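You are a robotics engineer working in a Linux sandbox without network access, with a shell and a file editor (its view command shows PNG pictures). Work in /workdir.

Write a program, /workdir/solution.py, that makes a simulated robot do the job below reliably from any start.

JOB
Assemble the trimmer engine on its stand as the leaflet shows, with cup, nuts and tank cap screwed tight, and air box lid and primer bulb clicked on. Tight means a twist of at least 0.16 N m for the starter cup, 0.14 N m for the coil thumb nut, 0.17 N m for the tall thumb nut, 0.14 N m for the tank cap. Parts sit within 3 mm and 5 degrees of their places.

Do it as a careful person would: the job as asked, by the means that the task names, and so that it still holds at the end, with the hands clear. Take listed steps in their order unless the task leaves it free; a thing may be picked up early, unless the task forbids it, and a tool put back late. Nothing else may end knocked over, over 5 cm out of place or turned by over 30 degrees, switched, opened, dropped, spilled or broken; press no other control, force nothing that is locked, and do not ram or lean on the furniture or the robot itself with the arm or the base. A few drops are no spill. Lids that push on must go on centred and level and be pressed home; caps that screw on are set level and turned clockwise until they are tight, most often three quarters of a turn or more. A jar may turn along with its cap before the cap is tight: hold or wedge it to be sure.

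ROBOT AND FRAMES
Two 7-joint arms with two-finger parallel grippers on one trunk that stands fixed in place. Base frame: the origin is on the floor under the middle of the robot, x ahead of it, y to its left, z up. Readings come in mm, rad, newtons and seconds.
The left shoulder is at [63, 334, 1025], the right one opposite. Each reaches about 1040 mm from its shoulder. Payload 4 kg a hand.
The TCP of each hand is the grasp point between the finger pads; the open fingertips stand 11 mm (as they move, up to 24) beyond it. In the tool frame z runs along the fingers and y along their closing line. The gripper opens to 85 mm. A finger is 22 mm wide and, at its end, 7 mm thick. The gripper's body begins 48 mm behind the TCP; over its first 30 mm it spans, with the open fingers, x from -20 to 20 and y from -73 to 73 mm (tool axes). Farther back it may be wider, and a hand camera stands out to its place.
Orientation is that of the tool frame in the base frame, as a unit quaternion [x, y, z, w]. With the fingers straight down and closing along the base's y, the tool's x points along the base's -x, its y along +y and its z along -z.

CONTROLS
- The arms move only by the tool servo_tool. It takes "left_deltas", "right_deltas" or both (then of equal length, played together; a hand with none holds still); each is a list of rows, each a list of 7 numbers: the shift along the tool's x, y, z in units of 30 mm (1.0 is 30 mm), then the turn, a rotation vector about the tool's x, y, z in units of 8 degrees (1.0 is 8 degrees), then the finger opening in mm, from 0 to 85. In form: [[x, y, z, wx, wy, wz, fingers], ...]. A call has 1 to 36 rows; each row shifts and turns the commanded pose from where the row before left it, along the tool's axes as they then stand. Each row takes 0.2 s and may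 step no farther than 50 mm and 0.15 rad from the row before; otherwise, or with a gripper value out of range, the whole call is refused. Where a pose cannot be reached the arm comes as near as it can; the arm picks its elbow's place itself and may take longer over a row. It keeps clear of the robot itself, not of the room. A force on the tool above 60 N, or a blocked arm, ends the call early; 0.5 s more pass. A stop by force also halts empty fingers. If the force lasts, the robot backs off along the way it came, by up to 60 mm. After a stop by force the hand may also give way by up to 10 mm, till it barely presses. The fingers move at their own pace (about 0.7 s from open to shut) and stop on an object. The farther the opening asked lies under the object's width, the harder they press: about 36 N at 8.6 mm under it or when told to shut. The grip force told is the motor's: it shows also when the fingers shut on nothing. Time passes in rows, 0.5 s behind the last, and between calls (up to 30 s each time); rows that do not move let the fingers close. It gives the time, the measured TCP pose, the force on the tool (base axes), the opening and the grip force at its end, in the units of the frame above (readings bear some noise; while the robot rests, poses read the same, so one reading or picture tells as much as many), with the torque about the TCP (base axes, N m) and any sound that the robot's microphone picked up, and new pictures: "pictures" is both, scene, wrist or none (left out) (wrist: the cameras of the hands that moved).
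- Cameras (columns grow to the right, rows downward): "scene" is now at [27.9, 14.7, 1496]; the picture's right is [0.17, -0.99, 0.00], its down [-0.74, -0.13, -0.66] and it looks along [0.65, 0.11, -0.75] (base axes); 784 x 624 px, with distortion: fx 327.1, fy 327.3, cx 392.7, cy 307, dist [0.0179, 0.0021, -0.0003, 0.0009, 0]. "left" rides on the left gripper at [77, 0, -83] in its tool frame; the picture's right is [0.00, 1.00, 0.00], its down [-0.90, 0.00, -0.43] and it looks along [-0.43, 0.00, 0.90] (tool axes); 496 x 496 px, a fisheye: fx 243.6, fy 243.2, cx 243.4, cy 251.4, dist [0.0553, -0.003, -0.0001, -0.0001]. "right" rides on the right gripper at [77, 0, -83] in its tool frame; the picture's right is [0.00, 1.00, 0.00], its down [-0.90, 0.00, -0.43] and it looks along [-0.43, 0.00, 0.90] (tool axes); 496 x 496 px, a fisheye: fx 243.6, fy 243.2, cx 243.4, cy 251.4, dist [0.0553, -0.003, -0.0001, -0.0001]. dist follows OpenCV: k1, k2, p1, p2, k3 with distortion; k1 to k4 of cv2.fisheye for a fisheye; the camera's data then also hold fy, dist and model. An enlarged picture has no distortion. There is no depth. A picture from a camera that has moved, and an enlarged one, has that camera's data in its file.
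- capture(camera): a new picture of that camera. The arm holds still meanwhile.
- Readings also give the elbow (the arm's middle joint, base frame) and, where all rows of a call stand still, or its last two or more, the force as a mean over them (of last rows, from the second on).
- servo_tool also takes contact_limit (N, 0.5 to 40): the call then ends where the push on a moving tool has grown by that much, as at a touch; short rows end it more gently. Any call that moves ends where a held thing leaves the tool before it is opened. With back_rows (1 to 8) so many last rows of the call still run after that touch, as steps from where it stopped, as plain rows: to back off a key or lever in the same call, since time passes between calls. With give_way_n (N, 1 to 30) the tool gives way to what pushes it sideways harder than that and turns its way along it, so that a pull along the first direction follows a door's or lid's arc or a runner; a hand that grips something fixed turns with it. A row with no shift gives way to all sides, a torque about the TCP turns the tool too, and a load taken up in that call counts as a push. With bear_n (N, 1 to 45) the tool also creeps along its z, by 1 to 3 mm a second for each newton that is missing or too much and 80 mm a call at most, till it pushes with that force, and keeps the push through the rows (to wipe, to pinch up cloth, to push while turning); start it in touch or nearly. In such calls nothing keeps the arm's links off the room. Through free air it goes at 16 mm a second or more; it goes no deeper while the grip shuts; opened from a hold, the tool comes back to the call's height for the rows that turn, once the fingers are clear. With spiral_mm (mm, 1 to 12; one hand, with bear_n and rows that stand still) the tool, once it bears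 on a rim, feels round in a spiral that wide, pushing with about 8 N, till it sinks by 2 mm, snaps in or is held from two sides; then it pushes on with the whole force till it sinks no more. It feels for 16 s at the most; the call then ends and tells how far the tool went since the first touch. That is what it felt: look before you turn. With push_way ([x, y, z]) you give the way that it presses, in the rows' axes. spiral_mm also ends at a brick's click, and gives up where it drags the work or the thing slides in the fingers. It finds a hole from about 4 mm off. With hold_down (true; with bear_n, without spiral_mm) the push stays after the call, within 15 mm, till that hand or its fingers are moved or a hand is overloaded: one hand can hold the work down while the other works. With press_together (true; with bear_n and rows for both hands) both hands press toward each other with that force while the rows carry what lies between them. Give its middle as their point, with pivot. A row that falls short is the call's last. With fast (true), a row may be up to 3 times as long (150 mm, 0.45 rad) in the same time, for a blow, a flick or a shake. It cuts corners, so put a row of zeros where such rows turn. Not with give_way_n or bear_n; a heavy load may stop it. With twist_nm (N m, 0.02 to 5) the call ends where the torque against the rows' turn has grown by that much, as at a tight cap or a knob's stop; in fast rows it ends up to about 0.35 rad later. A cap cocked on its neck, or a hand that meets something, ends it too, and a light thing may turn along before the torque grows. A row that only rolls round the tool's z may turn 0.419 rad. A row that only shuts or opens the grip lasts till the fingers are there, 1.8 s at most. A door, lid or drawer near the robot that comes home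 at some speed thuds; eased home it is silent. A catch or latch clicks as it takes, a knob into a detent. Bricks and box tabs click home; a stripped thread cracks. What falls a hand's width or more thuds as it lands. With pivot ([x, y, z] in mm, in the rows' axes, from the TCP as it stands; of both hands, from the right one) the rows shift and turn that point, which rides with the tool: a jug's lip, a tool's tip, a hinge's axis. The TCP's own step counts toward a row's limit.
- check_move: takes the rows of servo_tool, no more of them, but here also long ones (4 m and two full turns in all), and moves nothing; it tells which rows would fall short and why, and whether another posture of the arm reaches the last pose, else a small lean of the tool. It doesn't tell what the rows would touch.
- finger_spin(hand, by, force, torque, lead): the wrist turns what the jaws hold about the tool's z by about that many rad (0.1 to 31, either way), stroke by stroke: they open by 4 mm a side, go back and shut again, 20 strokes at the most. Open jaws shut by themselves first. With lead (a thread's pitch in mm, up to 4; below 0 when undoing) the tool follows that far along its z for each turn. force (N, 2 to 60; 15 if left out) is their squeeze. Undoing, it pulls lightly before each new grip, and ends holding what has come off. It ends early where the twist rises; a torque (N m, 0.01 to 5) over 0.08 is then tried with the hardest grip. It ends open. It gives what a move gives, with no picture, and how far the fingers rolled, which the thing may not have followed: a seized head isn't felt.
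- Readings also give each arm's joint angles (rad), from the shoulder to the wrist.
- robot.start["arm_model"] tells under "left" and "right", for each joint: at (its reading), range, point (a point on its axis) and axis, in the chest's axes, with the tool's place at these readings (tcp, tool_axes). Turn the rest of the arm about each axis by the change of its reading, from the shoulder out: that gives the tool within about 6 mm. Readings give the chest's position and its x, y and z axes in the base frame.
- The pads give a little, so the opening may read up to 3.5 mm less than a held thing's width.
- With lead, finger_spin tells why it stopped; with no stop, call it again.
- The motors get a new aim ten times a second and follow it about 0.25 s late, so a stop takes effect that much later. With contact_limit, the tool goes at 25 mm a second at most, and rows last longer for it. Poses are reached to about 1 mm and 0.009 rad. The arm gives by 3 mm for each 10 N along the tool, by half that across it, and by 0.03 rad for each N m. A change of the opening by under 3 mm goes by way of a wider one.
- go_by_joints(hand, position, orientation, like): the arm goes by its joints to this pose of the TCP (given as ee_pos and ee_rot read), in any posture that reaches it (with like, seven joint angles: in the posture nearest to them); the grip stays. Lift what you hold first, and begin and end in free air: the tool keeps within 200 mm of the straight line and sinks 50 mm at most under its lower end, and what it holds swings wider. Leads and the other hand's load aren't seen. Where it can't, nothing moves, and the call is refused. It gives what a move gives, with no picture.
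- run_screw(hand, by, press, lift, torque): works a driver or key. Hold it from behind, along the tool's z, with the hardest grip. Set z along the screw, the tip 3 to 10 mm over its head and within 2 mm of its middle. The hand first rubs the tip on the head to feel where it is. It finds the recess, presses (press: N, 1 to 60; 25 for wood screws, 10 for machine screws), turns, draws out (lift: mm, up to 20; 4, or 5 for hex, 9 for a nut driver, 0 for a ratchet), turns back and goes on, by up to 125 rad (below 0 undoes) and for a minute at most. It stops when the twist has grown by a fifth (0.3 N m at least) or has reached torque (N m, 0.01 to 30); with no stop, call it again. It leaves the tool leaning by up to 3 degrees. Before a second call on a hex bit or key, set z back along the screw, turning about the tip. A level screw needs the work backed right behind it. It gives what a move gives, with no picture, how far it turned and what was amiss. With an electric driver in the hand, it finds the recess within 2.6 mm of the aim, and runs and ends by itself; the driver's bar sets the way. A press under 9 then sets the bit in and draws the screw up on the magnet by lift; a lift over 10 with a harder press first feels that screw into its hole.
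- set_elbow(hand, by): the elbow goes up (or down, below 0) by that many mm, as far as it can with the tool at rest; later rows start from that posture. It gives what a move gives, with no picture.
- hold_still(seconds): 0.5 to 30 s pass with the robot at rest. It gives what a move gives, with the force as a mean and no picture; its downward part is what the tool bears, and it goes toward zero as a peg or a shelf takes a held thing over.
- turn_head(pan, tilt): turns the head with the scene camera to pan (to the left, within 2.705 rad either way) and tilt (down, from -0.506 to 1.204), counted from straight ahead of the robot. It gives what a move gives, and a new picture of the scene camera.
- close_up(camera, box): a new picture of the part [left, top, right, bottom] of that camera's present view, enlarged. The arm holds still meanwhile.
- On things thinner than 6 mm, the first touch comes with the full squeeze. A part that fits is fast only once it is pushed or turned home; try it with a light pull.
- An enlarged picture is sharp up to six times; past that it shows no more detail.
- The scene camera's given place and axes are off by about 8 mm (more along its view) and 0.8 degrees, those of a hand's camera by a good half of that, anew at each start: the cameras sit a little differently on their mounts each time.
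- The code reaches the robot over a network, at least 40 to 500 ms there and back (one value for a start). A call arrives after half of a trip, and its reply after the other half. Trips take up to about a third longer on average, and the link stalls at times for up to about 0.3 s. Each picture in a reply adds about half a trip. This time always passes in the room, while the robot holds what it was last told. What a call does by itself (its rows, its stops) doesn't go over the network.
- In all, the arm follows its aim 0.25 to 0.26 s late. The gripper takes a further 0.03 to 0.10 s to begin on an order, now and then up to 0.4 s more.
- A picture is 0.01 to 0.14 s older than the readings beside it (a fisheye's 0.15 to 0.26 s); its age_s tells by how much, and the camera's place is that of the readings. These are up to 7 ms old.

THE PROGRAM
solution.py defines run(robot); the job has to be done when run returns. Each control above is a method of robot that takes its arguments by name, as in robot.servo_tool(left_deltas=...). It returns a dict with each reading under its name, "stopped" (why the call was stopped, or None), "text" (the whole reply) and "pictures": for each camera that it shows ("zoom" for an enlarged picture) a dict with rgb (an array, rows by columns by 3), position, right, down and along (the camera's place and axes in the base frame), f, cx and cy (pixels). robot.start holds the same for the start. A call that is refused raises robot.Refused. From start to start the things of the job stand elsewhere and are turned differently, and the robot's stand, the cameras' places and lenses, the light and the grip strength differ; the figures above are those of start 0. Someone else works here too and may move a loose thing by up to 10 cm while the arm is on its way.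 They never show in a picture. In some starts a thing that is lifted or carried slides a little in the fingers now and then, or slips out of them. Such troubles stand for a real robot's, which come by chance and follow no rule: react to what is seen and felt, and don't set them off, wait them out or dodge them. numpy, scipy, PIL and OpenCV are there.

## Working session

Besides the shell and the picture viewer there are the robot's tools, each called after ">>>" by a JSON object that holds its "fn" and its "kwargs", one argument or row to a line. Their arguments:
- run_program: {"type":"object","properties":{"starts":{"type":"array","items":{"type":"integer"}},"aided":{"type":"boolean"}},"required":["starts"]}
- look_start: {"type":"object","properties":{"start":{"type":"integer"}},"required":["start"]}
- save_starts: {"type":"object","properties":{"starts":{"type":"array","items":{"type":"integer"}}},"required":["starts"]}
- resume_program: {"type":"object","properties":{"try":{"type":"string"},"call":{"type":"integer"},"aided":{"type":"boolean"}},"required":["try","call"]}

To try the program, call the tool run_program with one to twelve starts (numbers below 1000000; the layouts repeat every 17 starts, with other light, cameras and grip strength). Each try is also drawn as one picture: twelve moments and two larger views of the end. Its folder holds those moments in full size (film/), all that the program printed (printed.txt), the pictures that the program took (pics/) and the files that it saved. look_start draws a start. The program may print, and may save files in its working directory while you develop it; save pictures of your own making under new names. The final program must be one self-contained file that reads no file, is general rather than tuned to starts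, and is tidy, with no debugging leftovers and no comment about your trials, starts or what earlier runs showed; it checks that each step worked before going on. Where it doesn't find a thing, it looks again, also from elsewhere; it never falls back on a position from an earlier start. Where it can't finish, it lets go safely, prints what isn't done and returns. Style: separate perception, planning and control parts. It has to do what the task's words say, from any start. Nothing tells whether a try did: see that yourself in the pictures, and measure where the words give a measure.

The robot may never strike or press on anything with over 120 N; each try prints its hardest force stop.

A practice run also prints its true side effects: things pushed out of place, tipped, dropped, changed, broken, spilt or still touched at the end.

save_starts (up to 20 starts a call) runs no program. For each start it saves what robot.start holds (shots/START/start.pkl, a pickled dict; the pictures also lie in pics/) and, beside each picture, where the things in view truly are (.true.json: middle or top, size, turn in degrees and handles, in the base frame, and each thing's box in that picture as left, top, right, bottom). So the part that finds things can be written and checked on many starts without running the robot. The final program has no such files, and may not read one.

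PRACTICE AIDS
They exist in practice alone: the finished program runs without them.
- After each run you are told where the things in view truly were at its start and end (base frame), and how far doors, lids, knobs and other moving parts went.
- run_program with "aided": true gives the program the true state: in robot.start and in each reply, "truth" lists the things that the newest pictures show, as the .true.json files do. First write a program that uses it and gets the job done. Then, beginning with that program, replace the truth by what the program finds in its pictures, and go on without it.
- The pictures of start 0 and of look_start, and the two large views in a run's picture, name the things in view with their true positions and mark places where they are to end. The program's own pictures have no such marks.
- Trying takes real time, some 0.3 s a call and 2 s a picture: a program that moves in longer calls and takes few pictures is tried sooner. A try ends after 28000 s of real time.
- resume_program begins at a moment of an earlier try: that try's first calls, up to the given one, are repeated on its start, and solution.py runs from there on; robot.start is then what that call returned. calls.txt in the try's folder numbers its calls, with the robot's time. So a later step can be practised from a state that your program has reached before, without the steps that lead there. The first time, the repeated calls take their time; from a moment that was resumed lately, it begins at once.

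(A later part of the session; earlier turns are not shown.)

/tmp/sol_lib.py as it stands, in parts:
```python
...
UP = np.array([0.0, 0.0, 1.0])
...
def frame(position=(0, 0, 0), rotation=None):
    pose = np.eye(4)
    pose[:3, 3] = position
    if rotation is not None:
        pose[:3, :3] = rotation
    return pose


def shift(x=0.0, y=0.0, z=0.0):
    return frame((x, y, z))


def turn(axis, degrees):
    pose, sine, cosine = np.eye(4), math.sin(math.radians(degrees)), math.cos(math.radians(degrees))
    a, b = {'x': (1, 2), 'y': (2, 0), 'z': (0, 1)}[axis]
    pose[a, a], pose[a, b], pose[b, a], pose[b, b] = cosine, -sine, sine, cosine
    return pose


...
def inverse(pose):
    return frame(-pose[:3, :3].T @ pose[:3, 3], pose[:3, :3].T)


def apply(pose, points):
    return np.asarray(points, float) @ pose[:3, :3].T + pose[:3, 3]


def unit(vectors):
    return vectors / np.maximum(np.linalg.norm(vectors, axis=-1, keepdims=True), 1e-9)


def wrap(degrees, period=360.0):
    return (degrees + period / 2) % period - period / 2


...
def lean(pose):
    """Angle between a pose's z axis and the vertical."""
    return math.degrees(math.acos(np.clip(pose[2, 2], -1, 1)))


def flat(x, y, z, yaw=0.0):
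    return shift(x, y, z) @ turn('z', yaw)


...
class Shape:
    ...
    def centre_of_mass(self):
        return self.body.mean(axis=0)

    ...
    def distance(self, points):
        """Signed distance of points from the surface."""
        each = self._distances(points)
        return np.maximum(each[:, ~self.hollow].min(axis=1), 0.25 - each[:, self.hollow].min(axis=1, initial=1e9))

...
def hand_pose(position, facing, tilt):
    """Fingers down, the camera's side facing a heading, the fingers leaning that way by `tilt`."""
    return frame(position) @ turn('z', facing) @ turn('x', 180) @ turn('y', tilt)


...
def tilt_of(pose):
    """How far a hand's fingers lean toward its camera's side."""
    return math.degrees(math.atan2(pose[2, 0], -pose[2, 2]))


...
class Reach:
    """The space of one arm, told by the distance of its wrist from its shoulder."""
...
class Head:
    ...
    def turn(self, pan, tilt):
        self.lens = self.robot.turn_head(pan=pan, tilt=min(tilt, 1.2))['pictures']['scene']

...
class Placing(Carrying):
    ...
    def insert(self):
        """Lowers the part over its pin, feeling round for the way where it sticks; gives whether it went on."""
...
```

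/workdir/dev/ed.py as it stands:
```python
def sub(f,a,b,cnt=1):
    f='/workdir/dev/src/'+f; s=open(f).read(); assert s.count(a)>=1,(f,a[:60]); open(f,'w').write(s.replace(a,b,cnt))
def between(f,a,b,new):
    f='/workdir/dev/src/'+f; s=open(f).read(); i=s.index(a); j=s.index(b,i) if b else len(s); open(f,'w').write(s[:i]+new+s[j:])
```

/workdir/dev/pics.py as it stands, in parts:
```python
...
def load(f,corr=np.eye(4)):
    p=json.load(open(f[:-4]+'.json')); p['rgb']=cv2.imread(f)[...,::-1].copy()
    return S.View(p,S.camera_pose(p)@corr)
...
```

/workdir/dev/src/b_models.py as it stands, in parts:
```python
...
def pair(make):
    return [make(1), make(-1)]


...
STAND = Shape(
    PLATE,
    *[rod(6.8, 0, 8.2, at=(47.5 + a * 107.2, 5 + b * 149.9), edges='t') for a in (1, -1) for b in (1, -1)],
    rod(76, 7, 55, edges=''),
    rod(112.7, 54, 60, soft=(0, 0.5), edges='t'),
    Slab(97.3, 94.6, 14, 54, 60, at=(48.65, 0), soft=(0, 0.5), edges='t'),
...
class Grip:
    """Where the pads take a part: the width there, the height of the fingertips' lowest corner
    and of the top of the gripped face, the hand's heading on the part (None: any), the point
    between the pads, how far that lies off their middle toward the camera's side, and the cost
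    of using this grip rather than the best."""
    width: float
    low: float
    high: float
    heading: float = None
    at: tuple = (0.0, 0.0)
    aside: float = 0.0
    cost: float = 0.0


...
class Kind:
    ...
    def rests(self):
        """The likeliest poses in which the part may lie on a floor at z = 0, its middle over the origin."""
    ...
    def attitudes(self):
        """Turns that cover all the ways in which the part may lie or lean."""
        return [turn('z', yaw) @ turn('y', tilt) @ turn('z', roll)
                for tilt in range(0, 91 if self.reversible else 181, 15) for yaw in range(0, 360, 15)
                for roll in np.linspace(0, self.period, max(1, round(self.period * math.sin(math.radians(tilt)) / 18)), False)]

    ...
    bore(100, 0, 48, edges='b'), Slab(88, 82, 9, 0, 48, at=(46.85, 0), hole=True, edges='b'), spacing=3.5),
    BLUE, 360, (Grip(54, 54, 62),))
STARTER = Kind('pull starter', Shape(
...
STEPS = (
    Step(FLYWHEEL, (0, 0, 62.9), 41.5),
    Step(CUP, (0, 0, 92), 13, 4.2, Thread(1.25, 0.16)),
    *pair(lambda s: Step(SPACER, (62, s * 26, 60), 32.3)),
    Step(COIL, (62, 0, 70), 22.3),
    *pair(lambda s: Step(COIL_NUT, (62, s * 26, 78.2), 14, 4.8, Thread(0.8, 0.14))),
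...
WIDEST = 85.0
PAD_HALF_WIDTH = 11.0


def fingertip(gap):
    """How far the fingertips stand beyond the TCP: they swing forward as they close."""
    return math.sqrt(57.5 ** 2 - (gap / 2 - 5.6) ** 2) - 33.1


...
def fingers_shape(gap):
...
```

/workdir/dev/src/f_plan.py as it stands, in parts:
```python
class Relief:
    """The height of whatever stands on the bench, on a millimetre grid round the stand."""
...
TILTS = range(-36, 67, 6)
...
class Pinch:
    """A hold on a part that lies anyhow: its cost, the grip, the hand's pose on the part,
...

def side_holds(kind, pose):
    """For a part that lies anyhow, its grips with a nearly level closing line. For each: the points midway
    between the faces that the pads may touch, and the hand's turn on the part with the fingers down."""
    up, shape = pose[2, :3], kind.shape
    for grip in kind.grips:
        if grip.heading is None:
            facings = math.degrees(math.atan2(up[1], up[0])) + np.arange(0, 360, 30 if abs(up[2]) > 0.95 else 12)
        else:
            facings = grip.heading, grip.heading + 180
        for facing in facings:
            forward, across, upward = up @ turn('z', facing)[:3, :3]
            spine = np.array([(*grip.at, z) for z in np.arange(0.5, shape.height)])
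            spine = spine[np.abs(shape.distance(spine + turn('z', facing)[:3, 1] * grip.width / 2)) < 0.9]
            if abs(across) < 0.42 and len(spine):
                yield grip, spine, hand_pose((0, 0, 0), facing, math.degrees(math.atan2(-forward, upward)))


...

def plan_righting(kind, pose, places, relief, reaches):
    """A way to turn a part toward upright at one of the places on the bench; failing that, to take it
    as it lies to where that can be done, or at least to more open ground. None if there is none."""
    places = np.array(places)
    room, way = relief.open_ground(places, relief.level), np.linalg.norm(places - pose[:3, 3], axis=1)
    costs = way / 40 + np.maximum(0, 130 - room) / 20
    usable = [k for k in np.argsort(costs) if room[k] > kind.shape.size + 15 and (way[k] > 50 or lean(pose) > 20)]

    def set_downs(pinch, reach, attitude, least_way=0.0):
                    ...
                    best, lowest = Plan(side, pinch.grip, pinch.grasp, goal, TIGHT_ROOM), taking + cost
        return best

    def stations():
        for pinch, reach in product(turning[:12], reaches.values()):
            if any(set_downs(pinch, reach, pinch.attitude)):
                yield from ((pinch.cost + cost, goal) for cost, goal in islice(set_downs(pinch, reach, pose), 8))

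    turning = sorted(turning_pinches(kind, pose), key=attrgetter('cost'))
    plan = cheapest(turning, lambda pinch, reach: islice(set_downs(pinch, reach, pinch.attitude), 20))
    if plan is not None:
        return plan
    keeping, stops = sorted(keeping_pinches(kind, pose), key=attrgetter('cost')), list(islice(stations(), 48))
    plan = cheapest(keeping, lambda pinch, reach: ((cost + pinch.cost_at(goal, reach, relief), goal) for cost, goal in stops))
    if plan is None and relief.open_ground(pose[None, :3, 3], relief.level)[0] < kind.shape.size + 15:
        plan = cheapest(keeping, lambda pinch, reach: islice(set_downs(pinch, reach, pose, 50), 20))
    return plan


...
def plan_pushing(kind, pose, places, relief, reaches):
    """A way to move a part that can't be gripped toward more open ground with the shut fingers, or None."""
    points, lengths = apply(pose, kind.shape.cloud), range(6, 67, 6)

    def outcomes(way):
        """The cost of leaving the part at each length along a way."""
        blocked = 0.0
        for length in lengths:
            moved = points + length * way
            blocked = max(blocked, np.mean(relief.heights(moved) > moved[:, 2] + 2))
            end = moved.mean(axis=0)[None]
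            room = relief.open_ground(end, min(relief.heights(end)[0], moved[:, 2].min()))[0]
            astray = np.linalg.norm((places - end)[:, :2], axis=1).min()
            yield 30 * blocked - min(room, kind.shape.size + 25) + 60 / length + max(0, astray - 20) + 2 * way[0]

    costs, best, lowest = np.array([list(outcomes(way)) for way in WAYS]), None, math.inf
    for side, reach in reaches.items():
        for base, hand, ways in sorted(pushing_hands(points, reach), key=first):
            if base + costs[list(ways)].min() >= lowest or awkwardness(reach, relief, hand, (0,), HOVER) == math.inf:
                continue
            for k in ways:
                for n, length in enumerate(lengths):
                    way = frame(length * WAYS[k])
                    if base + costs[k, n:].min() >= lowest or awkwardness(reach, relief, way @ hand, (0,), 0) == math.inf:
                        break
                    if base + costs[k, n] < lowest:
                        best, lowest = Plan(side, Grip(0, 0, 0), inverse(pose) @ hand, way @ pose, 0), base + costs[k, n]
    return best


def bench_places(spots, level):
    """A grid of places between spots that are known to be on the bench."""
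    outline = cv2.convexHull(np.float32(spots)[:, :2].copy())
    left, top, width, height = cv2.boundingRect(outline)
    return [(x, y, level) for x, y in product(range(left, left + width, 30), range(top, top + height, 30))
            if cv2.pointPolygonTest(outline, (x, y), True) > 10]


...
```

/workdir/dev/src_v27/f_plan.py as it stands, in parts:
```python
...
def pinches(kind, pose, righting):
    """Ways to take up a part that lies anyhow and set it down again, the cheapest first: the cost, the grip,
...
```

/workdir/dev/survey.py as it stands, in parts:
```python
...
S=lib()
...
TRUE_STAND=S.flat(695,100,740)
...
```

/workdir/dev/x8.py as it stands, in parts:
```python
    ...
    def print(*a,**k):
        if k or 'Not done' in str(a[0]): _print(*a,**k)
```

View /workdir/dev/m.png

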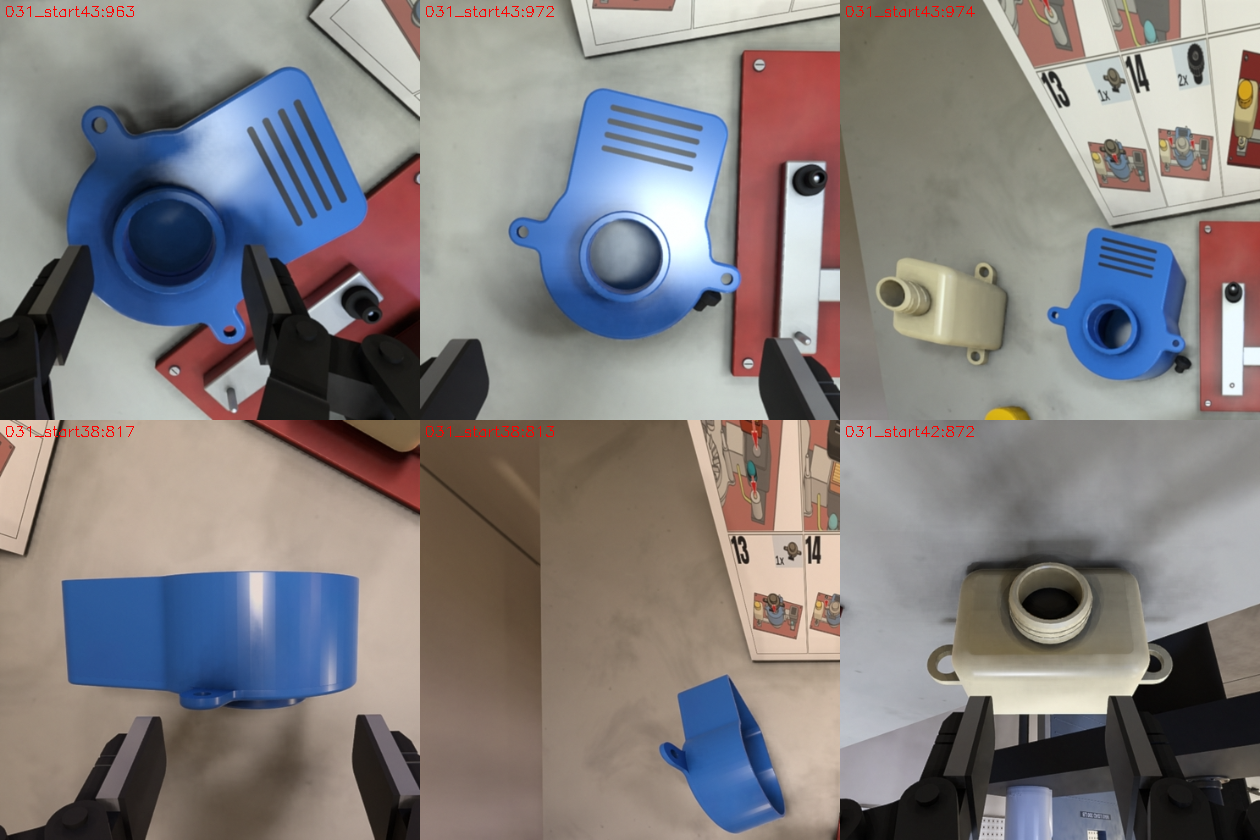

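```bash
cd /workdir && cp -r dev/src dev/src_v31 && cat dev/tright.py; cat dev/survey.py; cat dev/t.py; cat dev/ed.py
```

```text
from survey import *
import time,sys
from multiprocessing import Pool
lay=pickle.load(open('layouts.pkl','rb'))
reaches={'left':S.Reach((60,330,1025)),'right':S.Reach((60,-330,1025))}
def job(a):
    i,r=a; rng=np.random.default_rng(int(sys.argv[1])+100*i+r)
    kind=S.STEPS[i].kind; rest=kind.rests[r]; o=[];t0=time.time()
    for trial in range(3):
        lf,P=lay[rng.integers(17)]; places=[S.apply(p,x.kind.shape.middle*(1,1,0)) for p,x in zip(P,S.STEPS)]
        P=[TRUE_STAND@S.shift(*x.seat) if j<i else p for j,(x,p) in enumerate(zip(S.STEPS,P))]
        things=[(S.STAND,TRUE_STAND),(S.LEAFLET,lf)]+[(x.kind.shape,p) for j,(x,p) in enumerate(zip(S.STEPS,P)) if j!=i]
        rel=S.Relief(things,TRUE_STAND); bp=S.bench_places([*places,*S.apply(TRUE_STAND,S.STAND.hulls[0])],740)
        pose=S.flat(*places[i],rng.uniform(0,360))@rest; s=''
        for n in range(5):
            pl=S.plan_righting(kind,pose,bp,rel,reaches)
            if pl is None: s+='NONE' if S.plan_dragging(kind,pose,rel,reaches) is None else 'DRAG'; break
            a,b=pose@pl.grasp,pl.goal@pl.grasp
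            tl=lambda h: np.degrees(np.arctan2(h[2,0],-h[2,2]))
            s+='%s%d>%d(%d) '%(pl.side[0],tl(a),tl(b),S.lean(pl.goal)); pose=pl.goal
            if S.lean(pose)<40: break
        o.append(s)
    return '%s %d %.0fs '%(kind.name[-10:],round(S.lean(rest)),(time.time()-t0)/3)+' | '.join(o)
jobs=[(i,r) for i in [1,2,4,5,7,8,9,10,12,13,16] for r,rest in enumerate(S.STEPS[i].kind.rests) if S.lean(rest)>1]
with Pool(2) as p:
    for l in p.imap(job,jobs): print(l,flush=True)
import pickle,glob,json,numpy as np,cv2
def lib():
    ns={}
    src=''.join(open(f).read() for f in sorted(glob.glob('/workdir/dev/src/*.py')))
    import os; open('/tmp/sol_%d'%os.getpid(),'w').write(src); os.replace('/tmp/sol_%d'%os.getpid(),'/tmp/sol_lib.py')
    import importlib,sys
    sys.path.insert(0,'/tmp'); import sol_lib; return sol_lib
def log(s):
    d=[p for p in glob.glob(f'/workdir/runs/01[012]_start{s}')][0]
    return pickle.load(open(d+'/log.pkl','rb'))
def truth(s):
    f=glob.glob(f'/workdir/shots/{s}/pics/*scene.true.json')[0]
    return json.load(open(f))
def grid(imgs,out,cols,w=None):
    if w: imgs=[cv2.resize(i,(w,int(i.shape[0]*w/i.shape[1])),interpolation=cv2.INTER_AREA) for i in imgs]
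    H=max(i.shape[0] for i in imgs);W=max(i.shape[1] for i in imgs)
    rows=(len(imgs)+cols-1)//cols; o=np.zeros((rows*H,cols*W,3),np.uint8)
    for k,i in enumerate(imgs): o[k//cols*H:k//cols*H+i.shape[0],k%cols*W:k%cols*W+i.shape[1]]=i
    cv2.imwrite(out,o[...,::-1])
np.set_printoptions(suppress=True,precision=2,linewidth=170)
S=lib()
def view(e):
    v=S.View(e,e['pose'],[(S.fingers_shape(85),e['tool'])] if e.get('tool') is not None else [])
    return v
def draw(v,items,k=1,im=None,col=(0,255,0),screens=()):
    if im is None: im=cv2.resize(v.rgb,None,fx=k,fy=k,interpolation=cv2.INTER_CUBIC)
    for shape,pose in items:
        P,T=v.edges_of(shape,pose,screens)
        for u in v.project(S.apply(pose,P)): cv2.circle(im,tuple(np.round(((u+0.5)*k-0.5)*16).astype(int)),14,col,-1,cv2.LINE_AA,4)
    return im
KINDS=[S.FLYWHEEL,S.CUP,S.SPACER,S.COIL,S.COIL_NUT,S.BULB,S.FILTER,S.LID,S.MOUNT,S.TANK,S.CAP,S.COVER,S.STARTER,S.TALL_NUT]
NAMES={'finned flywheel':S.FLYWHEEL,'pleated filter':S.FILTER,**{k.name:k for k in KINDS}}
TRUE_STAND=S.flat(695,100,740)
def true_parts(s):
    out=[]
    for t in truth(s)['things']:
        k=NAMES.get(t['name'])
        if k is None: continue
        yaw=t['yaw']+90
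        p=S.flat(t['centre'][0],t['centre'][1],740,yaw)@S.shift(-k.shape.middle[0],-k.shape.middle[1])
        out.append((k,p))
    return out
def scene_views(s):
    l=log(s); vs=[view(e) for e in l['scene']]
    st=S.fit_pose([vs[4]],S.STAND,l['stand'],[10,10,20,0,0,3],reaches=(8,5,3,2))
    c0=S.inverse(vs[4].pose)@TRUE_STAND@S.inverse(st)@vs[4].pose
    c0=S.frame(c0[:3,3]) if 0 else c0
    six=S.untwist(c0)
    n=S.fit_edges([vs[4]],S.STAND,lambda n,c:(c@c0@S.twist(n),TRUE_STAND),[8,8,12,.8,.8,.8],(3,2,1.2,1,1))
    for v in vs: v.pose=v.pose@c0@S.twist(n)
    return vs
from fits import *
import sys,time
R={'left':S.Reach((60,330,1025)),'right':S.Reach((60,-330,1025))}
for a in sys.argv[1:]:
    s,n=a.split('/'); d=case(glob.glob(f'../runs/0*_start{s}/fit{int(n):04d}.pkl')[-1]); k=d['kind']; sh=k.shape; pose=d['pose']
    rel=S.Relief(d['known'],d['stand']); mid=S.apply(pose,sh.middle); low=S.apply(pose,sh.skin)[:,2].min()
    fl=min(rel.floors(mid,sh.size),key=lambda z:abs(z-low))
    if abs(fl-low)<3: pose=S.shift(z=fl-low)@pose
    places=S.bench_places([(520,-250,0),(520,500,0),(850,520,0),(850,-250,0)],rel.level)
    t0=time.time(); p1=None; t1=time.time(); p=S.plan_pushing(k,pose,places,rel,R); t2=time.time()
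    print(a,k.name,mid.round(),round(S.lean(pose)),'right',p1 and (p1.side,p1.goal[:3,3].round()),'%.0fs'%(t1-t0),'push',p and (p.side,(p.goal-pose)[:2,3].round(),'tip',(S.apply(pose@p.grasp,S.fingers_shape(0).skin)[:,2].min()-low).round(),'tilt',round(S.tilt_of(pose@p.grasp)),'facing',round(S.facing_of(pose@p.grasp))),'%.0fs'%(t2-t1),flush=True)
def sub(f,a,b,cnt=1):
    f='/workdir/dev/src/'+f; s=open(f).read(); assert s.count(a)>=1,(f,a[:60]); open(f,'w').write(s.replace(a,b,cnt))
def between(f,a,b,new):
    f='/workdir/dev/src/'+f; s=open(f).read(); i=s.index(a); j=s.index(b,i) if b else len(s); open(f,'w').write(s[:i]+new+s[j:])
```

```bash
cd /workdir && cat dev/src/d_finding.py
```

```text
@lru_cache(maxsize=None)
def sketch(shape, way):
    """Some of the edge points and tangents that a shape shows from a direction, and the share of its edges that shows."""
    eye = shape.middle + 260 * unit(np.array(way, float))
    points, tangents, seen = shape.contour(eye)
    seen[seen] = ~shape.hides(points[seen], eye)
    step = 1 + seen.sum() // 150
    return points[seen][::step], tangents[seen][::step], seen.sum() / len(seen)


class Matcher:
    """Matches a shape's edges in several views at once, so reduced that its radius spans `detail` pixels.
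    A pose is slid by up to `span` pixels any way."""

    def __init__(self, views, shape, spot, detail, span):
        self.shape, self.layers, scale = shape, [], detail / shape.size
        grid = np.indices((2 * span + 1,) * 3).reshape(3, -1).T - span
        self.slides = grid[np.linalg.norm(grid, axis=1) <= span] / scale
        for view in views:
            small = view.reduced(scale / view.scale(spot))
            offsets = np.round(small.project(spot + self.slides) - small.project(spot)).astype(int)
            reach = np.abs(offsets).max()
            maps = [cv2.GaussianBlur(cv2.dilate(layer, np.ones((3, 3))), (0, 0), 0.8) for layer in small.edge_maps]
            maps = np.pad(maps, ((0, 0), *[(2 * reach + 1,) * 2] * 2), constant_values=0.2)
            windows = np.lib.stride_tricks.sliding_window_view(maps, (2 * reach + 1,) * 2, axis=(1, 2))
            self.layers.append((small, windows, reach, offsets + reach))

    def match(self, pose):
        """The merit of the best slide of a pose, and the pose after it."""
        merit = 0
        for view, windows, reach, cells in self.layers:
            way = unit(apply(inverse(pose), view.eye) - self.shape.middle)
            points, tangents, share = sketch(self.shape, tuple(np.round(6 * way).astype(int)))
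            points = apply(pose, points)
            normals = view.normals(points, tangents @ pose[:3, :3].T)
            bins = np.round(np.arctan2(normals[:, 1], normals[:, 0]) * 8 / math.pi).astype(int) % 8
            u, v = np.clip(np.round(view.project(points)).astype(int) + reach + 1, 0, view.size + 2 * reach + 1).T
            merit += (windows[bins, v, u].mean(axis=0)[cells[:, 1], cells[:, 0]] - 0.25) * math.sqrt(share)
        return merit.max(), frame(self.slides[merit.argmax()]) @ pose


def match_any_attitude(views, kind, spot):
    """The poses round a spot, however the part leans there, whose edges match the views best."""
    shape = kind.shape
    poses = [frame(spot) @ attitude @ shift(*-shape.middle) for attitude in kind.attitudes]
    axes = np.array([axis for axis in product((-1, 0, 1), repeat=3) if sum(map(abs, axis)) != 2])
    for detail, span, wobble, keep in ((16, 18, 0, 80), (22, 4, 7, 40), (32, 4, 4, 16), (44, 4, 2, 5)):
        matcher = Matcher(views, shape, spot, min(detail, 2.2 * shape.size), span)
        turns = [frame(shape.middle) @ twist(np.r_[0, 0, 0, wobble * axis]) @ shift(*-shape.middle)
                 for axis in unit(axes)] if wobble else [np.eye(4)]
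        matches = [max((matcher.match(pose @ turned) for turned in turns), key=first) for pose in poses]
        poses = [pose for _, pose in sorted(matches, key=first, reverse=True)[:keep]]
    return poses


def find_stand(view):
    """The stand's pose from a picture that shows its whole red plate, or None."""
    red, green, blue = cv2.split(view.rgb.astype(np.float32) + 8)
    mask = ((red > 1.6 * green) & (blue > 0.8 * green)).astype(np.uint8)
    count, labels, stats, _ = cv2.connectedComponentsWithStats(mask)
    if count < 2:
        return None
    rows, columns = np.nonzero(labels == 1 + stats[1:, cv2.CC_STAT_AREA].argmax())
    drop = 500.0
    spots = (view.on_level(np.c_[columns, rows], view.eye[2] - drop) - view.eye)[:, :2]
    middle, sides, angle = cv2.minAreaRect(spots.astype(np.float32))
    scale = 2 * (PLATE.core + PLATE.corner).sum() / max(sum(sides), 1)
    plate = flat(*(view.eye + scale * np.r_[middle, -drop]), angle + 90 * (sides[0] > sides[1]))
    poses = [fit_pose([view], STAND, plate @ turn('z', half) @ inverse(PLATE.pose @ shift(z=PLATE.top)),
                      (10, 10, 20, 0, 0, 3), (8, 5, 3, 2, 1.5, 1)) for half in (0, 180)]
    best = max(poses, key=lambda pose: edge_support(view, STAND, pose))
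    return best if edge_support(view, STAND, best) > 0.5 else None


def calibrate_hand(views, guess):
    """The error of a hand camera's mount and the stand's pose that agree best with the pictures."""
    guess = match_edges(views[0], STAND, [shift(z=z) @ guess for z in range(-36, 37, 9)], 45)[0]

    def model(numbers, camera):
        return camera @ twist(numbers[:6]), guess @ flat(*numbers[6:])

    numbers = fit_edges(views, STAND, model, (5, 5, 7, 0.5, 0.5, 0.5, 10, 10, 20, 2), (8, 5, 3, 2, 1.2, 0.8, 0.5, 0.5))
    return model(numbers, np.eye(4))


def calibrate_head(view, seen, stand):
    """The error of the scene camera's pose, from where it sees the stand and where that is."""
    rough = inverse(view.pose) @ stand @ inverse(seen) @ view.pose
    numbers = fit_edges([view], STAND, lambda six, camera: (camera @ rough @ twist(six), stand),
                        (8, 8, 12, 0.8, 0.8, 0.8), (3, 2, 1.2, 1, 1))
    return rough @ twist(numbers)


def find_leaflet(view, stand):
    """The pose of the board that carries the leaflet, or None."""
    poses = []
    for y in (-150, 0, 150):
        guesses = [stand @ flat(240, y, 0, yaw) for yaw in range(-24, 25, 3)]
        poses += [fit_pose([view], LEAFLET, pose, (20, 20, 0, 0, 0, 5), (15, 10, 6, 3, 2))
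                  for pose in match_edges(view, LEAFLET, guesses, 130, keep=2)]
    best = max(poses, key=lambda pose: edge_support(view, LEAFLET, pose, slack=2.5), default=None)
    return best if best is not None and edge_support(view, LEAFLET, best, slack=2.5) > 0.5 else None


def likeness(shades, colour):
    spread = 0.08 + 0.2 * math.hypot(*colour[1:])
    return np.exp(-0.5 * (((shades - np.float32(colour)) / np.float32((0.3, spread, spread))) ** 2).sum(axis=-1))


def exposure(views, shape, pose, known):
    """A factor that discounts a fit where the known things would hide most of the shape."""
    shown, whole = (sum(len(view.edges_of(shape, pose, screens)[0]) for view in views) for screens in (known, ()))
    return min(1.0, 0.55 + 0.65 * shown / max(whole, 1))


class Search:
    """Looks for parts on the bench in one view."""

    def __init__(self, view, level, fixtures):
        self.view, self.level = view, level
        bench = view.logs[~view.silhouette([*fixtures, *view.screens])]
        red, green, blue = cv2.split(view.logs - np.median(bench[::7], axis=0) if len(bench) else view.logs)
        self.shades = np.dstack([(red + green + blue) / 3, red - green, green - blue])
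        self.scale = view.scale(view.on_level(view.size / 2, level))

    def peaks(self, merit, kind, count, least):
        """Merits and places of the best patches of a part's size."""
        reach = kind.shape.size * self.scale
        for _ in range(2):
            merit = cv2.blur(merit, (2 * int(0.55 * reach) + 1,) * 2)
        for _ in range(count):
            _, best, _, pixel = cv2.minMaxLoc(merit)
            if best < least:
                break
            cv2.circle(merit, pixel, int(1.3 * reach), 0, -1)
            yield best, self.view.on_level(pixel, self.level + 0.6 * kind.shape.height)

    def near_edges(self, within, mask=1):
        """For each pixel, how surely an edge of the masked picture lies within some mm of it."""
        edges = mask * np.clip(2.5 * self.view.edge_maps.max(axis=0) - 0.5, 0, 1)
        return cv2.dilate(edges, np.ones((2 * int(within * self.scale) + 1,) * 2))

    def spots(self, kind, count, known):
        """Merits and places of spots that have edges and a part's colour over about its size."""
        free = ~self.view.silhouette([*known, *self.view.screens], grow=2, floor=self.level + 0.6 * kind.shape.height)
        return self.peaks(likeness(self.shades, kind.colour) * self.near_edges(3, free) * free, kind, count, 0.06)

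    def quality(self, kind, pose, known):
        """How well the edges and the colour at a pose agree with a part, from 0 to 1."""
        view, shape = self.view, kind.shape
        inside = view.silhouette([(shape, pose)])
        if inside.sum() < 20:
            return 0.0
        shown = view.shows(view.project(apply(pose, shape.skin))).mean() * exposure([view], shape, pose, known)
        colour = np.percentile(likeness(self.shades[inside], kind.colour), 75)
        return shown * edge_support(view, shape, pose, known) * min(1.0, 2 * colour)

    def examine(self, kind, spot, known):
        """The quality and pose of the best fit of a part near a spot."""
        guesses = [flat(*spot[:2], self.level, yaw) @ shift(*-kind.shape.middle[:2])
                   for yaw in np.arange(0, kind.period or 1, 7.5)]
        poses = [fit_pose([self.view], kind.shape, guess, (4, 4, 0, 0, 0, 6 * bool(kind.period)),
                          (4, 2.5, 1.5, 1, 1), screens=known)
                 for guess in match_edges(self.view, kind.shape, guesses, 4 + 0.5 * kind.shape.size, keep=3)]
        return max(((self.quality(kind, pose, known), pose) for pose in poses), key=first, default=(0.0, None))


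@dataclass
class Memory:
    """A view, and the things that were known to stand on the bench when it was taken."""
    view: View
    things: list


class Change(Search):
    """What is new in a view against a remembered one from about the same place; known things count little."""

    def __init__(self, memory, view, level, things):
        super().__init__(view, level, things)
        source = memory.view.project(view.on_level(np.indices(view.size).T, level + 25)).astype(np.float32)
        old = cv2.remap(memory.view.logs, source, None, cv2.INTER_LINEAR, borderMode=cv2.BORDER_REPLICATE)
        new = view.logs - np.median((view.logs - old)[::5, ::5], axis=(0, 1))
        near = np.ones((2 * int(self.scale) + 1,) * 2)
        beyond = np.maximum(new - cv2.dilate(old, near), cv2.erode(old, near) - new).max(axis=2)
        arrived = [thing for thing in things if not any(thing[1] is other[1] for other in memory.things)]
        weight = (1 - 0.75 * view.silhouette(arrived, grow=4)) * ~view.silhouette(view.screens, grow=8)
        self.news = np.float32(np.clip((beyond - 0.05) / 0.1, 0, 1) * memory.view.shows(source) * weight)

    def spots(self, kind, count, known=()):
        """Merits and places of spots that are new and have edges, the more so with a part's colour."""
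        merit = self.news * self.near_edges(2 + 0.15 * kind.shape.size) * (0.3 + 0.7 * likeness(self.shades, kind.colour))
        return self.peaks(merit, kind, count, 0.03)

    def share(self, shape, pose):
        """How much of a shape's place in the picture is new."""
        inside = self.view.silhouette([(shape, pose)])
        return float(self.news[inside].mean()) if inside.sum() > 20 else 0.0


def overlap(one, other):
    """Whether two shapes at their poses run into each other."""
    apart = np.linalg.norm(apply(one[1], one[0].middle) - apply(other[1], other[0].middle))
    if apart > one[0].size + other[0].size:
        return False
    return apart < min(one[0].size, other[0].size) or any(
        a.distance(apply(inverse(at) @ pose, b.skin * 0.8 + b.middle * 0.2)).min() < -1.0
        for (a, at), (b, pose) in ((one, other), (other, one)))


def best_first(fits):
    """The sure fits as they come, then the fair ones by their quality."""
    fair = []
    for fit in fits:
        if fit[0] > 0.85:
            yield fit
        elif fit[0] > 0.55:
            fair.append(fit)
    yield from sorted(fair, key=first, reverse=True)


def find_parts(views, kinds, level, known):
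    """Poses on the bench for a list of kinds, with None for those that no view shows."""
    searches = [Search(view, level, known) for view in views]
    known, poses = list(known), [None] * len(kinds)
    for kind in sorted(dict.fromkeys(kinds), key=lambda kind: -kind.shape.size):
        wanted = [k for k, other in enumerate(kinds) if other is kind]
        spots = [(*spot, search) for search in searches for spot in search.spots(kind, len(wanted) + 4, known)]
        for _, pose in best_first(search.examine(kind, spot, known)
                                  for _, spot, search in sorted(spots, key=first, reverse=True)):
            if not any(overlap((kind.shape, pose), thing) for thing in known):
                poses[wanted.pop(0)] = pose
                known.append((kind.shape, pose))
            if not wanted:
                break
    return poses


def intrusion(shape, pose, known, level):
    """The share of a shape that would lie within the bench or the known things."""
    body = apply(pose, shape.body[::1 + len(shape.body) // 600])
    inside = body[:, 2] < level - 1.5
    for other, at in known:
        if other.distance(apply(inverse(at) @ pose, [shape.middle]))[0] < shape.size:
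            inside |= other.distance(apply(inverse(at), body)) < -1.5
    return inside.mean()


def fit_lying(views, kind, spot, relief, known, guesses=()):
    """The support and pose of the best fit near a spot, of a part that may lie on any side or lean on something.

    Of the fits, the one that explains the most edges is taken; `guesses` are further poses to try.
    """
    shape, fits = kind.shape, [(-math.inf, 0.0, None)]

    def fit(pose, spreads, doubt):
        pose = fit_pose(views, shape, pose, spreads, (4, 2.5, 1.5, 0.8, 0.6), frame(apply(pose, shape.middle)), known)
        agreement = np.concatenate([edge_agreement(view, shape, pose, known, 0.6) for view in views])
        pose = relief.settled(shape, pose)
        agreement = agreement * max(0.0, 1 - 3 * intrusion(shape, pose, known, relief.level))
        if len(agreement) >= 12 * len(views):
            fits.append(((agreement - doubt).sum(), agreement.mean(), pose))

    for rest, floor in product(kind.rests, relief.floors(spot, shape.size)):
        turned = [flat(*spot[:2], floor, yaw) @ rest for yaw in kind.headings(rest)]
        for pose in match_edges(views[0], shape, turned, 10 + 0.6 * shape.size, keep=2):
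            fit(pose, (3, 3, 0, 0, 0, 8), 0.5)
    for pose in guesses:
        fit(pose, (1, 1, 3, 2, 2, 8), 0.52)
    if len(views) > 1 and max(fits, key=first)[1] < 0.93:
        for pose in match_any_attitude(views, kind, spot):
            fit(pose, (3, 3, 4, 8, 8, 8), 0.56)
    return max(fits, key=first)[1:]


def new_spots(changes, kind, relief):
    """Points where something like a part has turned up, be it behind or on top of other things; the likeliest first."""
    over = 0.4 * kind.shape.height
    found = [(merit * share, relief.meet(change.view.eye, spot + beyond * UP, over + raised))
             for change in changes for merit, spot in change.spots(kind, 3)
             for beyond, raised, share in ((0, 0, 1), (9, 0, 0.5), (0, kind.shape.size, 0.4))]
    return [spot for _, spot in sorted(found, key=first, reverse=True)]


def likely_spots(views, kind, relief, known, fixtures):
    """Points where the views may show a part, however it lies and whatever it lies on; the likeliest first."""
    found = []
    for view in views:
        search = Search(view, relief.level, known)
        for masks in (known, [thing for thing in known if thing[0] not in fixtures]):
            for _, spot in search.spots(kind, 3, masks):
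                spot = relief.meet(view.eye, spot, 0.4 * kind.shape.height)
                _, pose = fit_lying([view], kind, spot, relief, known)
                if pose is not None:
                    found.append((search.quality(kind, pose, known), apply(pose, kind.shape.middle)))
    return [spot for quality, spot in sorted(found, key=first, reverse=True) if quality > 0.4]


def distinct(spots, apart):
    """Those of the spots that lie apart from all before them."""
    seen = []
    for spot in spots:
        if all(np.linalg.norm(spot - other) > apart for other in seen):
            seen.append(spot)
            yield spot


def still_there(views, kind, pose, others):
    """Whether any of the views shows a part within a few mm of a pose."""
    middle = apply(pose, kind.shape.middle)
    fits = ((view, fit_pose([view], kind.shape, pose, (2, 2, 0, 0, 0, 2), (2.5, 1.5, 1), frame(middle), others))
            for view in views if view.shows(view.project(middle)))
    return any(edge_support(view, kind.shape, fit, others) > 0.5 for view, fit in fits)


def height_on_pin(kind, pose, seat):
    """How far over its seat a part is, if it is centred, level and rightly turned there; else infinity."""
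    offset = inverse(seat) @ pose
    turned = abs(wrap(heading(offset), kind.period)) if kind.period else 0.0
    return offset[2, 3] if math.hypot(*offset[:2, 3]) < 2.8 and lean(offset) < 5 and turned < 5 else math.inf
```

```bash
cd /workdir/dev && cat > /tmp/e1.py <<'E'
import sys; sys.path.insert(0,'/workdir/dev')
from ed import *
between('f_plan.py','def side_holds(kind, pose):','def plan_righting(','''class Jaws:
    """A way to have the pads on a part that lies anyhow: the grip, the points midway between the faces that the pads
    may touch, and the hand's turn on the part with the fingers down. The hand may still tilt about the closing line."""

    def __init__(self, shape, grip, spine, hand):
        self.shape, self.grip, self.spine, self.hand = shape, grip, spine, frame(spine.mean(axis=0)) @ hand
        self.span = round(min(shape.size + 15, 70))
        x, z = np.indices((2 * self.span + 1,) * 2).reshape(2, -1) - self.span
        solid = np.any([shape.distance(apply(self.hand, np.c_[x, np.full(len(x), side * (grip.width / 2 + out)), z])) < 0.5
                        for side, out in product((1, -1), (1.2, 4, 7, 10))], axis=0)
        shadow = np.maximum.accumulate(solid.reshape(2 * self.span + 1, -1), axis=1)
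        self.rooms = np.minimum(cv2.distanceTransform(np.uint8(~shadow), cv2.DIST_L2, 3), 4)

    def room(self, points):
        """The room (up to 4 mm) that the rest of the part leaves to points of the fingers on their way down."""
        x, _, z = np.clip(np.round(apply(inverse(self.hand), points)).astype(int) + self.span, 0, 2 * self.span).T
        return self.rooms[x, z]

    def pinch(self, tilt, attitudes, off_centre=0):
        """The pinch that gives the pads most of the part while the fingers stay off the rest of it, and off the floor
        both in its first attitude and in its last; None if the pads would get too little."""
        shape, width, hand = self.shape, self.grip.width, self.hand @ turn('y', tilt)
        aside, depth = np.indices((25, 25)).reshape(2, -1) - np.array([[12], [8]])
        x, _, z = apply(inverse(hand), self.spine).T[:, :, None]
        touch, room = ((np.abs(x + aside) < PAD_HALF_WIDTH - 1) & (z < depth - 1) & (z > depth - 20)).sum(axis=0), 4
        for side, (edge, back) in product((1, -1), FINGER_OUTLINE):
            corners = apply(hand, np.c_[side * edge - aside, np.zeros(len(aside)), depth - back])
            room = np.minimum(room, self.room(corners))
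            for up in (attitude[2, :3] for attitude in attitudes):
                touch *= corners @ up - (width / 2 + 10) * abs(hand[:3, 1] @ up) > (shape.skin @ up).min() + 1.3
        touch *= room > 1.2
        best = np.argmax(np.minimum(touch, 10) + 1.5 * room * (touch >= 3) - 0.03 * np.hypot(aside - off_centre, depth - 8))
        grasp = hand @ shift(-aside[best], 0, depth[best] - fingertip(width))
        if touch[best] < 3 or fingers_shape(round(width + 2)).distance(apply(inverse(grasp), shape.cloud)).min() < -0.3:
            return None
        cost = self.grip.cost / 4 + 2 * max(0, 8 - touch[best]) + 3 * (4 - room[best]) + abs(off_centre) / 2
        cost += 20 * abs(hand[:3, 1] @ attitudes[0][2, :3])
        cost += sum(((tilt_of(attitude @ hand) - 15) / 18) ** 2 for attitude in attitudes)
        return Pinch(cost, self.grip, grasp, attitudes[-1])


def side_jaws(kind, pose):
    """Jaws for those grips of a part whose closing line is nearly level as it lies."""
    up, shape = pose[2, :3], kind.shape
    for grip in kind.grips:
        if grip.heading is None:
            facings = math.degrees(math.atan2(up[1], up[0])) + np.arange(0, 360, 30 if abs(up[2]) > 0.95 else 12)
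        else:
            facings = grip.heading, grip.heading + 180
        for facing in facings:
            forward, across, upward = up @ turn('z', facing)[:3, :3]
            spine = np.array([(*grip.at, z) for z in np.arange(0.5, shape.height)])
            spine = spine[np.abs(shape.distance(spine + turn('z', facing)[:3, 1] * grip.width / 2)) < 0.9]
            if abs(across) < 0.42 and len(spine):
                yield Jaws(shape, grip, spine, hand_pose((0, 0, 0), facing, math.degrees(math.atan2(-forward, upward))))


def end_jaws(kind, pose):
    """Jaws on the foot and the top of a part that lies on its side."""
    up, shape = pose[2, :3], kind.shape
    grid = np.c_[2 * np.indices((41, 41)).reshape(2, -1).T - 40, np.zeros(41 * 41)]
    spine = grid[np.maximum(*(np.abs(shape.distance(grid + z * UP)) for z in (0, shape.height))) < 0.9]
    down = -unit(up * (1, 1, 0))
    for across in (UP, -UP) if abs(up[2]) < 0.42 and len(spine) else ():
        hand = frame(rotation=np.c_[np.cross(across, down), across, down])
        yield Jaws(shape, Grip(shape.height), spine + shape.height / 2 * UP, hand)


def turning_pinches(jaws, pose):
    """Pinches that set a part upright, or so nearly that it settles there; on its side if it lies upside down."""
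    shape, plumb = jaws.shape, tilt_of(jaws.hand)
    foot = np.hypot(*(shape.skin[shape.skin[:, 2] < 0.5] - shape.centre_of_mass).T[:2])
    tipping = math.degrees(math.atan2(foot.min(), shape.centre_of_mass[2]))
    goals = [(24 * share, np.clip(plumb, -share * tipping, share * tipping)) for share in (0, 0.2, 0.4)]
    if abs(plumb) > 115:
        goals += [(20 + 1.5 * over, side * (90 + over)) for over in (0, 6, 12) for side in (1, -1)]
    for (cost, goal), tilt in product(goals, TILTS):
        last = wrap(plumb + tilt - goal)
        if TILTS[0] <= last <= TILTS[-1]:
            pinch = jaws.pinch(tilt, (pose, hand_pose((0, 0, 0), 0, last) @ inverse(jaws.hand @ turn('y', tilt))))
            if pinch is not None:
                yield replace(pinch, cost=pinch.cost + cost)


def keeping_pinches(jaws, pose):
    """Pinches that carry a part as it lies."""
    return filter(None, (jaws.pinch(tilt, (pose, pose), off_centre) for tilt, off_centre in product(TILTS[1::2], (0, -6, 6))))


''')
sub('f_plan.py',"""    turning = sorted(turning_pinches(kind, pose), key=attrgetter('cost'))
""","""    def by_cost(pinches, all_jaws):
        return sorted((pinch for jaws in all_jaws for pinch in pinches(jaws, pose)), key=attrgetter('cost'))

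    sides = list(side_jaws(kind, pose))
    turning = by_cost(turning_pinches, sides)
""")
sub('f_plan.py',"""    keeping, stops = sorted(keeping_pinches(kind, pose), key=attrgetter('cost')), list(islice(stations(), 48))""",
"""    keeping, stops = by_cost(keeping_pinches, [*sides, *end_jaws(kind, pose)]), list(islice(stations(), 48))""")
sub('f_plan.py',"Grip(0, 0, 0)","Grip(0)")
sub('b_models.py',"""    low: float
    high: float
""","""    low: float = 0.0
    high: float = 0.0
""")
sub('b_models.py',"""    of using this grip rather than the best.\"\"\"""","""    of using this grip rather than the best. A grip without heights serves only on a part that has fallen over.\"\"\"""")
sub('b_models.py',"""PAD_HALF_WIDTH = 11.0
""","""PAD_HALF_WIDTH = 11.0
FINGER_OUTLINE = ((0, 0), (11, 0), (11, 12), (11, 24), (14, 36))  # half width, distance from the tip
""")
sub('b_models.py',"BLUE, 360, (Grip(54, 54, 62),))","BLUE, 360, (Grip(54, 54, 62), *pair(lambda s: Grip(2.9, heading=0, at=(55, s * 42.4), cost=40))))")
E
python3 /tmp/e1.py && cat > tright.py <<'E'
from survey import *
import time,sys
from multiprocessing import Pool
lay=pickle.load(open('layouts.pkl','rb'))
reaches={'left':S.Reach((60,330,1025)),'right':S.Reach((60,-330,1025))}
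def job(a):
    i,r=a; rng=np.random.default_rng(int(sys.argv[1])+100*i+r)
    kind=S.STEPS[i].kind; rest=kind.rests[r]; o=[];t0=time.time()
    for trial in range(3):
        lf,P=lay[rng.integers(17)]; places=[S.apply(p,x.kind.shape.middle*(1,1,0)) for p,x in zip(P,S.STEPS)]
        P=[TRUE_STAND@S.shift(*x.seat) if j<i else p for j,(x,p) in enumerate(zip(S.STEPS,P))]
        things=[(S.STAND,TRUE_STAND),(S.LEAFLET,lf)]+[(x.kind.shape,p) for j,(x,p) in enumerate(zip(S.STEPS,P)) if j!=i]
        rel=S.Relief(things,TRUE_STAND); bp=S.bench_places([*places,*S.apply(TRUE_STAND,S.STAND.hulls[0])],740)
        pose=S.flat(*places[i],rng.uniform(0,360))@rest; s=''
        for n in range(5):
            pl=S.plan_righting(kind,pose,bp,rel,reaches)
            if pl is None: s+='NONE'; break
            a,b=pose@pl.grasp,pl.goal@pl.grasp
            s+='%s%d:%d>%d(%d) '%(pl.side[0],pl.grip.width,S.tilt_of(a),S.tilt_of(b),round(S.lean(pl.goal))); pose=pl.goal
            if S.lean(pose)<40: break
        o.append(s)
    return '%s %d %.0fs '%(kind.name[-10:],round(S.lean(rest)),(time.time()-t0)/3)+' | '.join(o)
idx=[int(a) for a in sys.argv[2:]] or [0,1,2,4,5,7,8,9,10,12,13,14,15,16]
jobs=[(i,r) for i in idx for r,rest in enumerate(S.STEPS[i].kind.rests) if S.lean(rest)>1]
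with Pool(2) as p:
    for l in p.imap(job,jobs): print(l,flush=True)
E
time timeout 560 python3 tright.py 0
```

```text
flywheel 180 2s NONE | NONE | NONE
flywheel 90 2s l34:29>-28(31)  | l34:-29>28(31)  | l34:29>-28(31) 
tarter cup 180 7s l35:-35>54(90) r35:0>61(29)  | l35:-30>54(96) r35:-6>61(29)  | l35:-36>48(96) r35:-5>62(29) 
tarter cup 90 3s l35:30>-31(29)  | l35:-29>31(29)  | r35:29>-31(29) 
oil spacer 90 3s l10:18>18(90) l14:-12>56(22)  | r14:-12>56(22)  | l14:-12>56(22) 
ition coil 180 2s r69:-29>59(90) l21:6>6(90) l21:-36>36(18)  | r69:-29>59(90) l21:-17>54(18)  | r69:-29>59(90) l21:-17>54(18) 
ition coil 125 3s l69:0>35(90) r19:18>18(90) r21:-36>36(18)  | l69:29>29(125) r69:18>-17(90) l21:42>-30(18)  | l69:0>35(90) r19:18>18(90) r21:-36>36(18) 
ition coil 90 1s r21:-36>36(18)  | r21:-29>51(9)  | l21:-29>42(18) 
ition coil 90 0s NONE | NONE | NONE
ition coil 90 0s NONE | NONE | l19:17>17(90) NONE
 thumb nut 180 8s l19:-29>48(102) r19:17>17(102) r19:-36>56(10)  | r19:-29>48(102) l19:-36>56(10)  | l19:48>-29(102) r19:-29>62(10) 
 thumb nut 76 4s l19:35>-34(5)  | r19:35>-34(5)  | l19:-36>39(0) 
 thumb nut 90 5s r19:-29>50(10)  | l19:-24>56(10)  | r22:18>18(90) r19:-36>49(5) 
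rimer bulb 90 3s r21:-36>33(21)  | r21:-29>39(21)  | r21:-36>33(21) 
rimer bulb 180 14s r21:-36>54(90) l21:-36>33(21)  | r21:-36>54(90) l21:-29>39(21)  | r21:-36>54(90) l21:-29>39(21) 
air filter 90 2s l54:42>-21(27)  | l54:29>-33(27)  | r18:18>18(90) r54:-29>33(27) 
air filter 90 2s r42:-18>45(27)  | r42:-12>51(27)  | r18:18>18(90) r42:-29>33(27) 
ir box lid 180 5s l67:41>-36(102) r67:-29>46(26)  | r55:-29>54(96) l55:-29>40(26)  | l67:54>-36(90) r67:-17>46(26) 
ir box lid 90 1s r67:-24>40(26)  | r67:-29>34(26)  | r67:-29>34(26) 
ir box lid 90 2s r55:36>-28(26)  | r55:18>18(90) r55:29>-34(26)  | r55:-24>40(26) 
ir box lid 90 1s NONE | r20:5>5(90) NONE | NONE
ir box lid 90 1s NONE | NONE | NONE
tank mount 111 2s l19:6>6(111) r21:59>-27(24)  | l21:-29>57(24)  | l21:-29>57(24) 
tank mount 90 3s l21:36>-30(24)  | l21:36>-30(24)  | l21:36>-30(24) 
tank mount 180 13s l21:42>-35(102) l19:-6>-6(102) l21:-29>48(24)  | r21:59>-29(90) l12:-24>54(12)  | l21:42>-35(102) r21:48>-30(24) 
fuel tank 90 5s l66:29>29(90) r31:-29>59(0)  | l66:29>29(90) r31:-29>55(5)  | l31:6>6(90) r31:48>-32(10) 
fuel tank 130 2s NONE | NONE | NONE
fuel tank 180 8s l55:6>6(180) l55:-36>42(102) NONE | l55:18>18(180) r55:-36>54(90) l31:-36>44(10)  | l55:18>18(180) r55:-36>54(90) l31:-36>44(10) 
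fuel tank 145 3s NONE | NONE | NONE
fuel tank 145 3s NONE | NONE | NONE
tank cap 180 7s l41:-36>42(102) l41:-35>42(24)  | l41:48>-36(96) l41:35>-35(24)  | l41:42>-36(102) r41:53>-24(24) 
tank cap 90 2s l41:36>-29(24)  | l41:-29>35(24)  | l41:36>-29(24) 
fan cover 180 9s NONE | NONE | NONE
fan cover 90 9s NONE | NONE | NONE
fan cover 90 9s NONE | NONE | NONE
fan cover 90 7s r54:54>-36(0)  | NONE | NONE
fan cover 90 10s NONE | NONE | NONE
ll starter 180 5s NONE | NONE | NONE
ll starter 90 3s l49:54>-36(0)  | r49:-17>64(8)  | r49:48>-34(8) 
ll starter 90 6s r49:48>-34(8)  | r49:-18>64(8)  | r31:18>18(90) r49:-29>59(0) 
ll starter 90 4s l49:54>-36(0)  | l49:54>-36(0)  | r49:-17>64(8) 
ll starter 90 6s l49:54>-36(0)  | r49:-29>59(0)  | r31:17>17(90) r49:-29>59(0) 
 thumb nut 180 8s l23:48>-35(96) r23:-36>60(0)  | r23:47>-36(96) l23:-29>61(4)  | r23:42>-35(102) r23:-29>63(9) 
 thumb nut 73 7s r23:35>-32(4)  | r23:35>-32(4)  | r23:41>-26(4) 
 thumb nut 90 11s r24:18>18(90) l23:54>-36(0)  | r24:18>18(90) r23:-29>59(0)  | r23:48>-33(9) 
real	5m29.028s
user	10m16.276s
sys	0m19.076s
```

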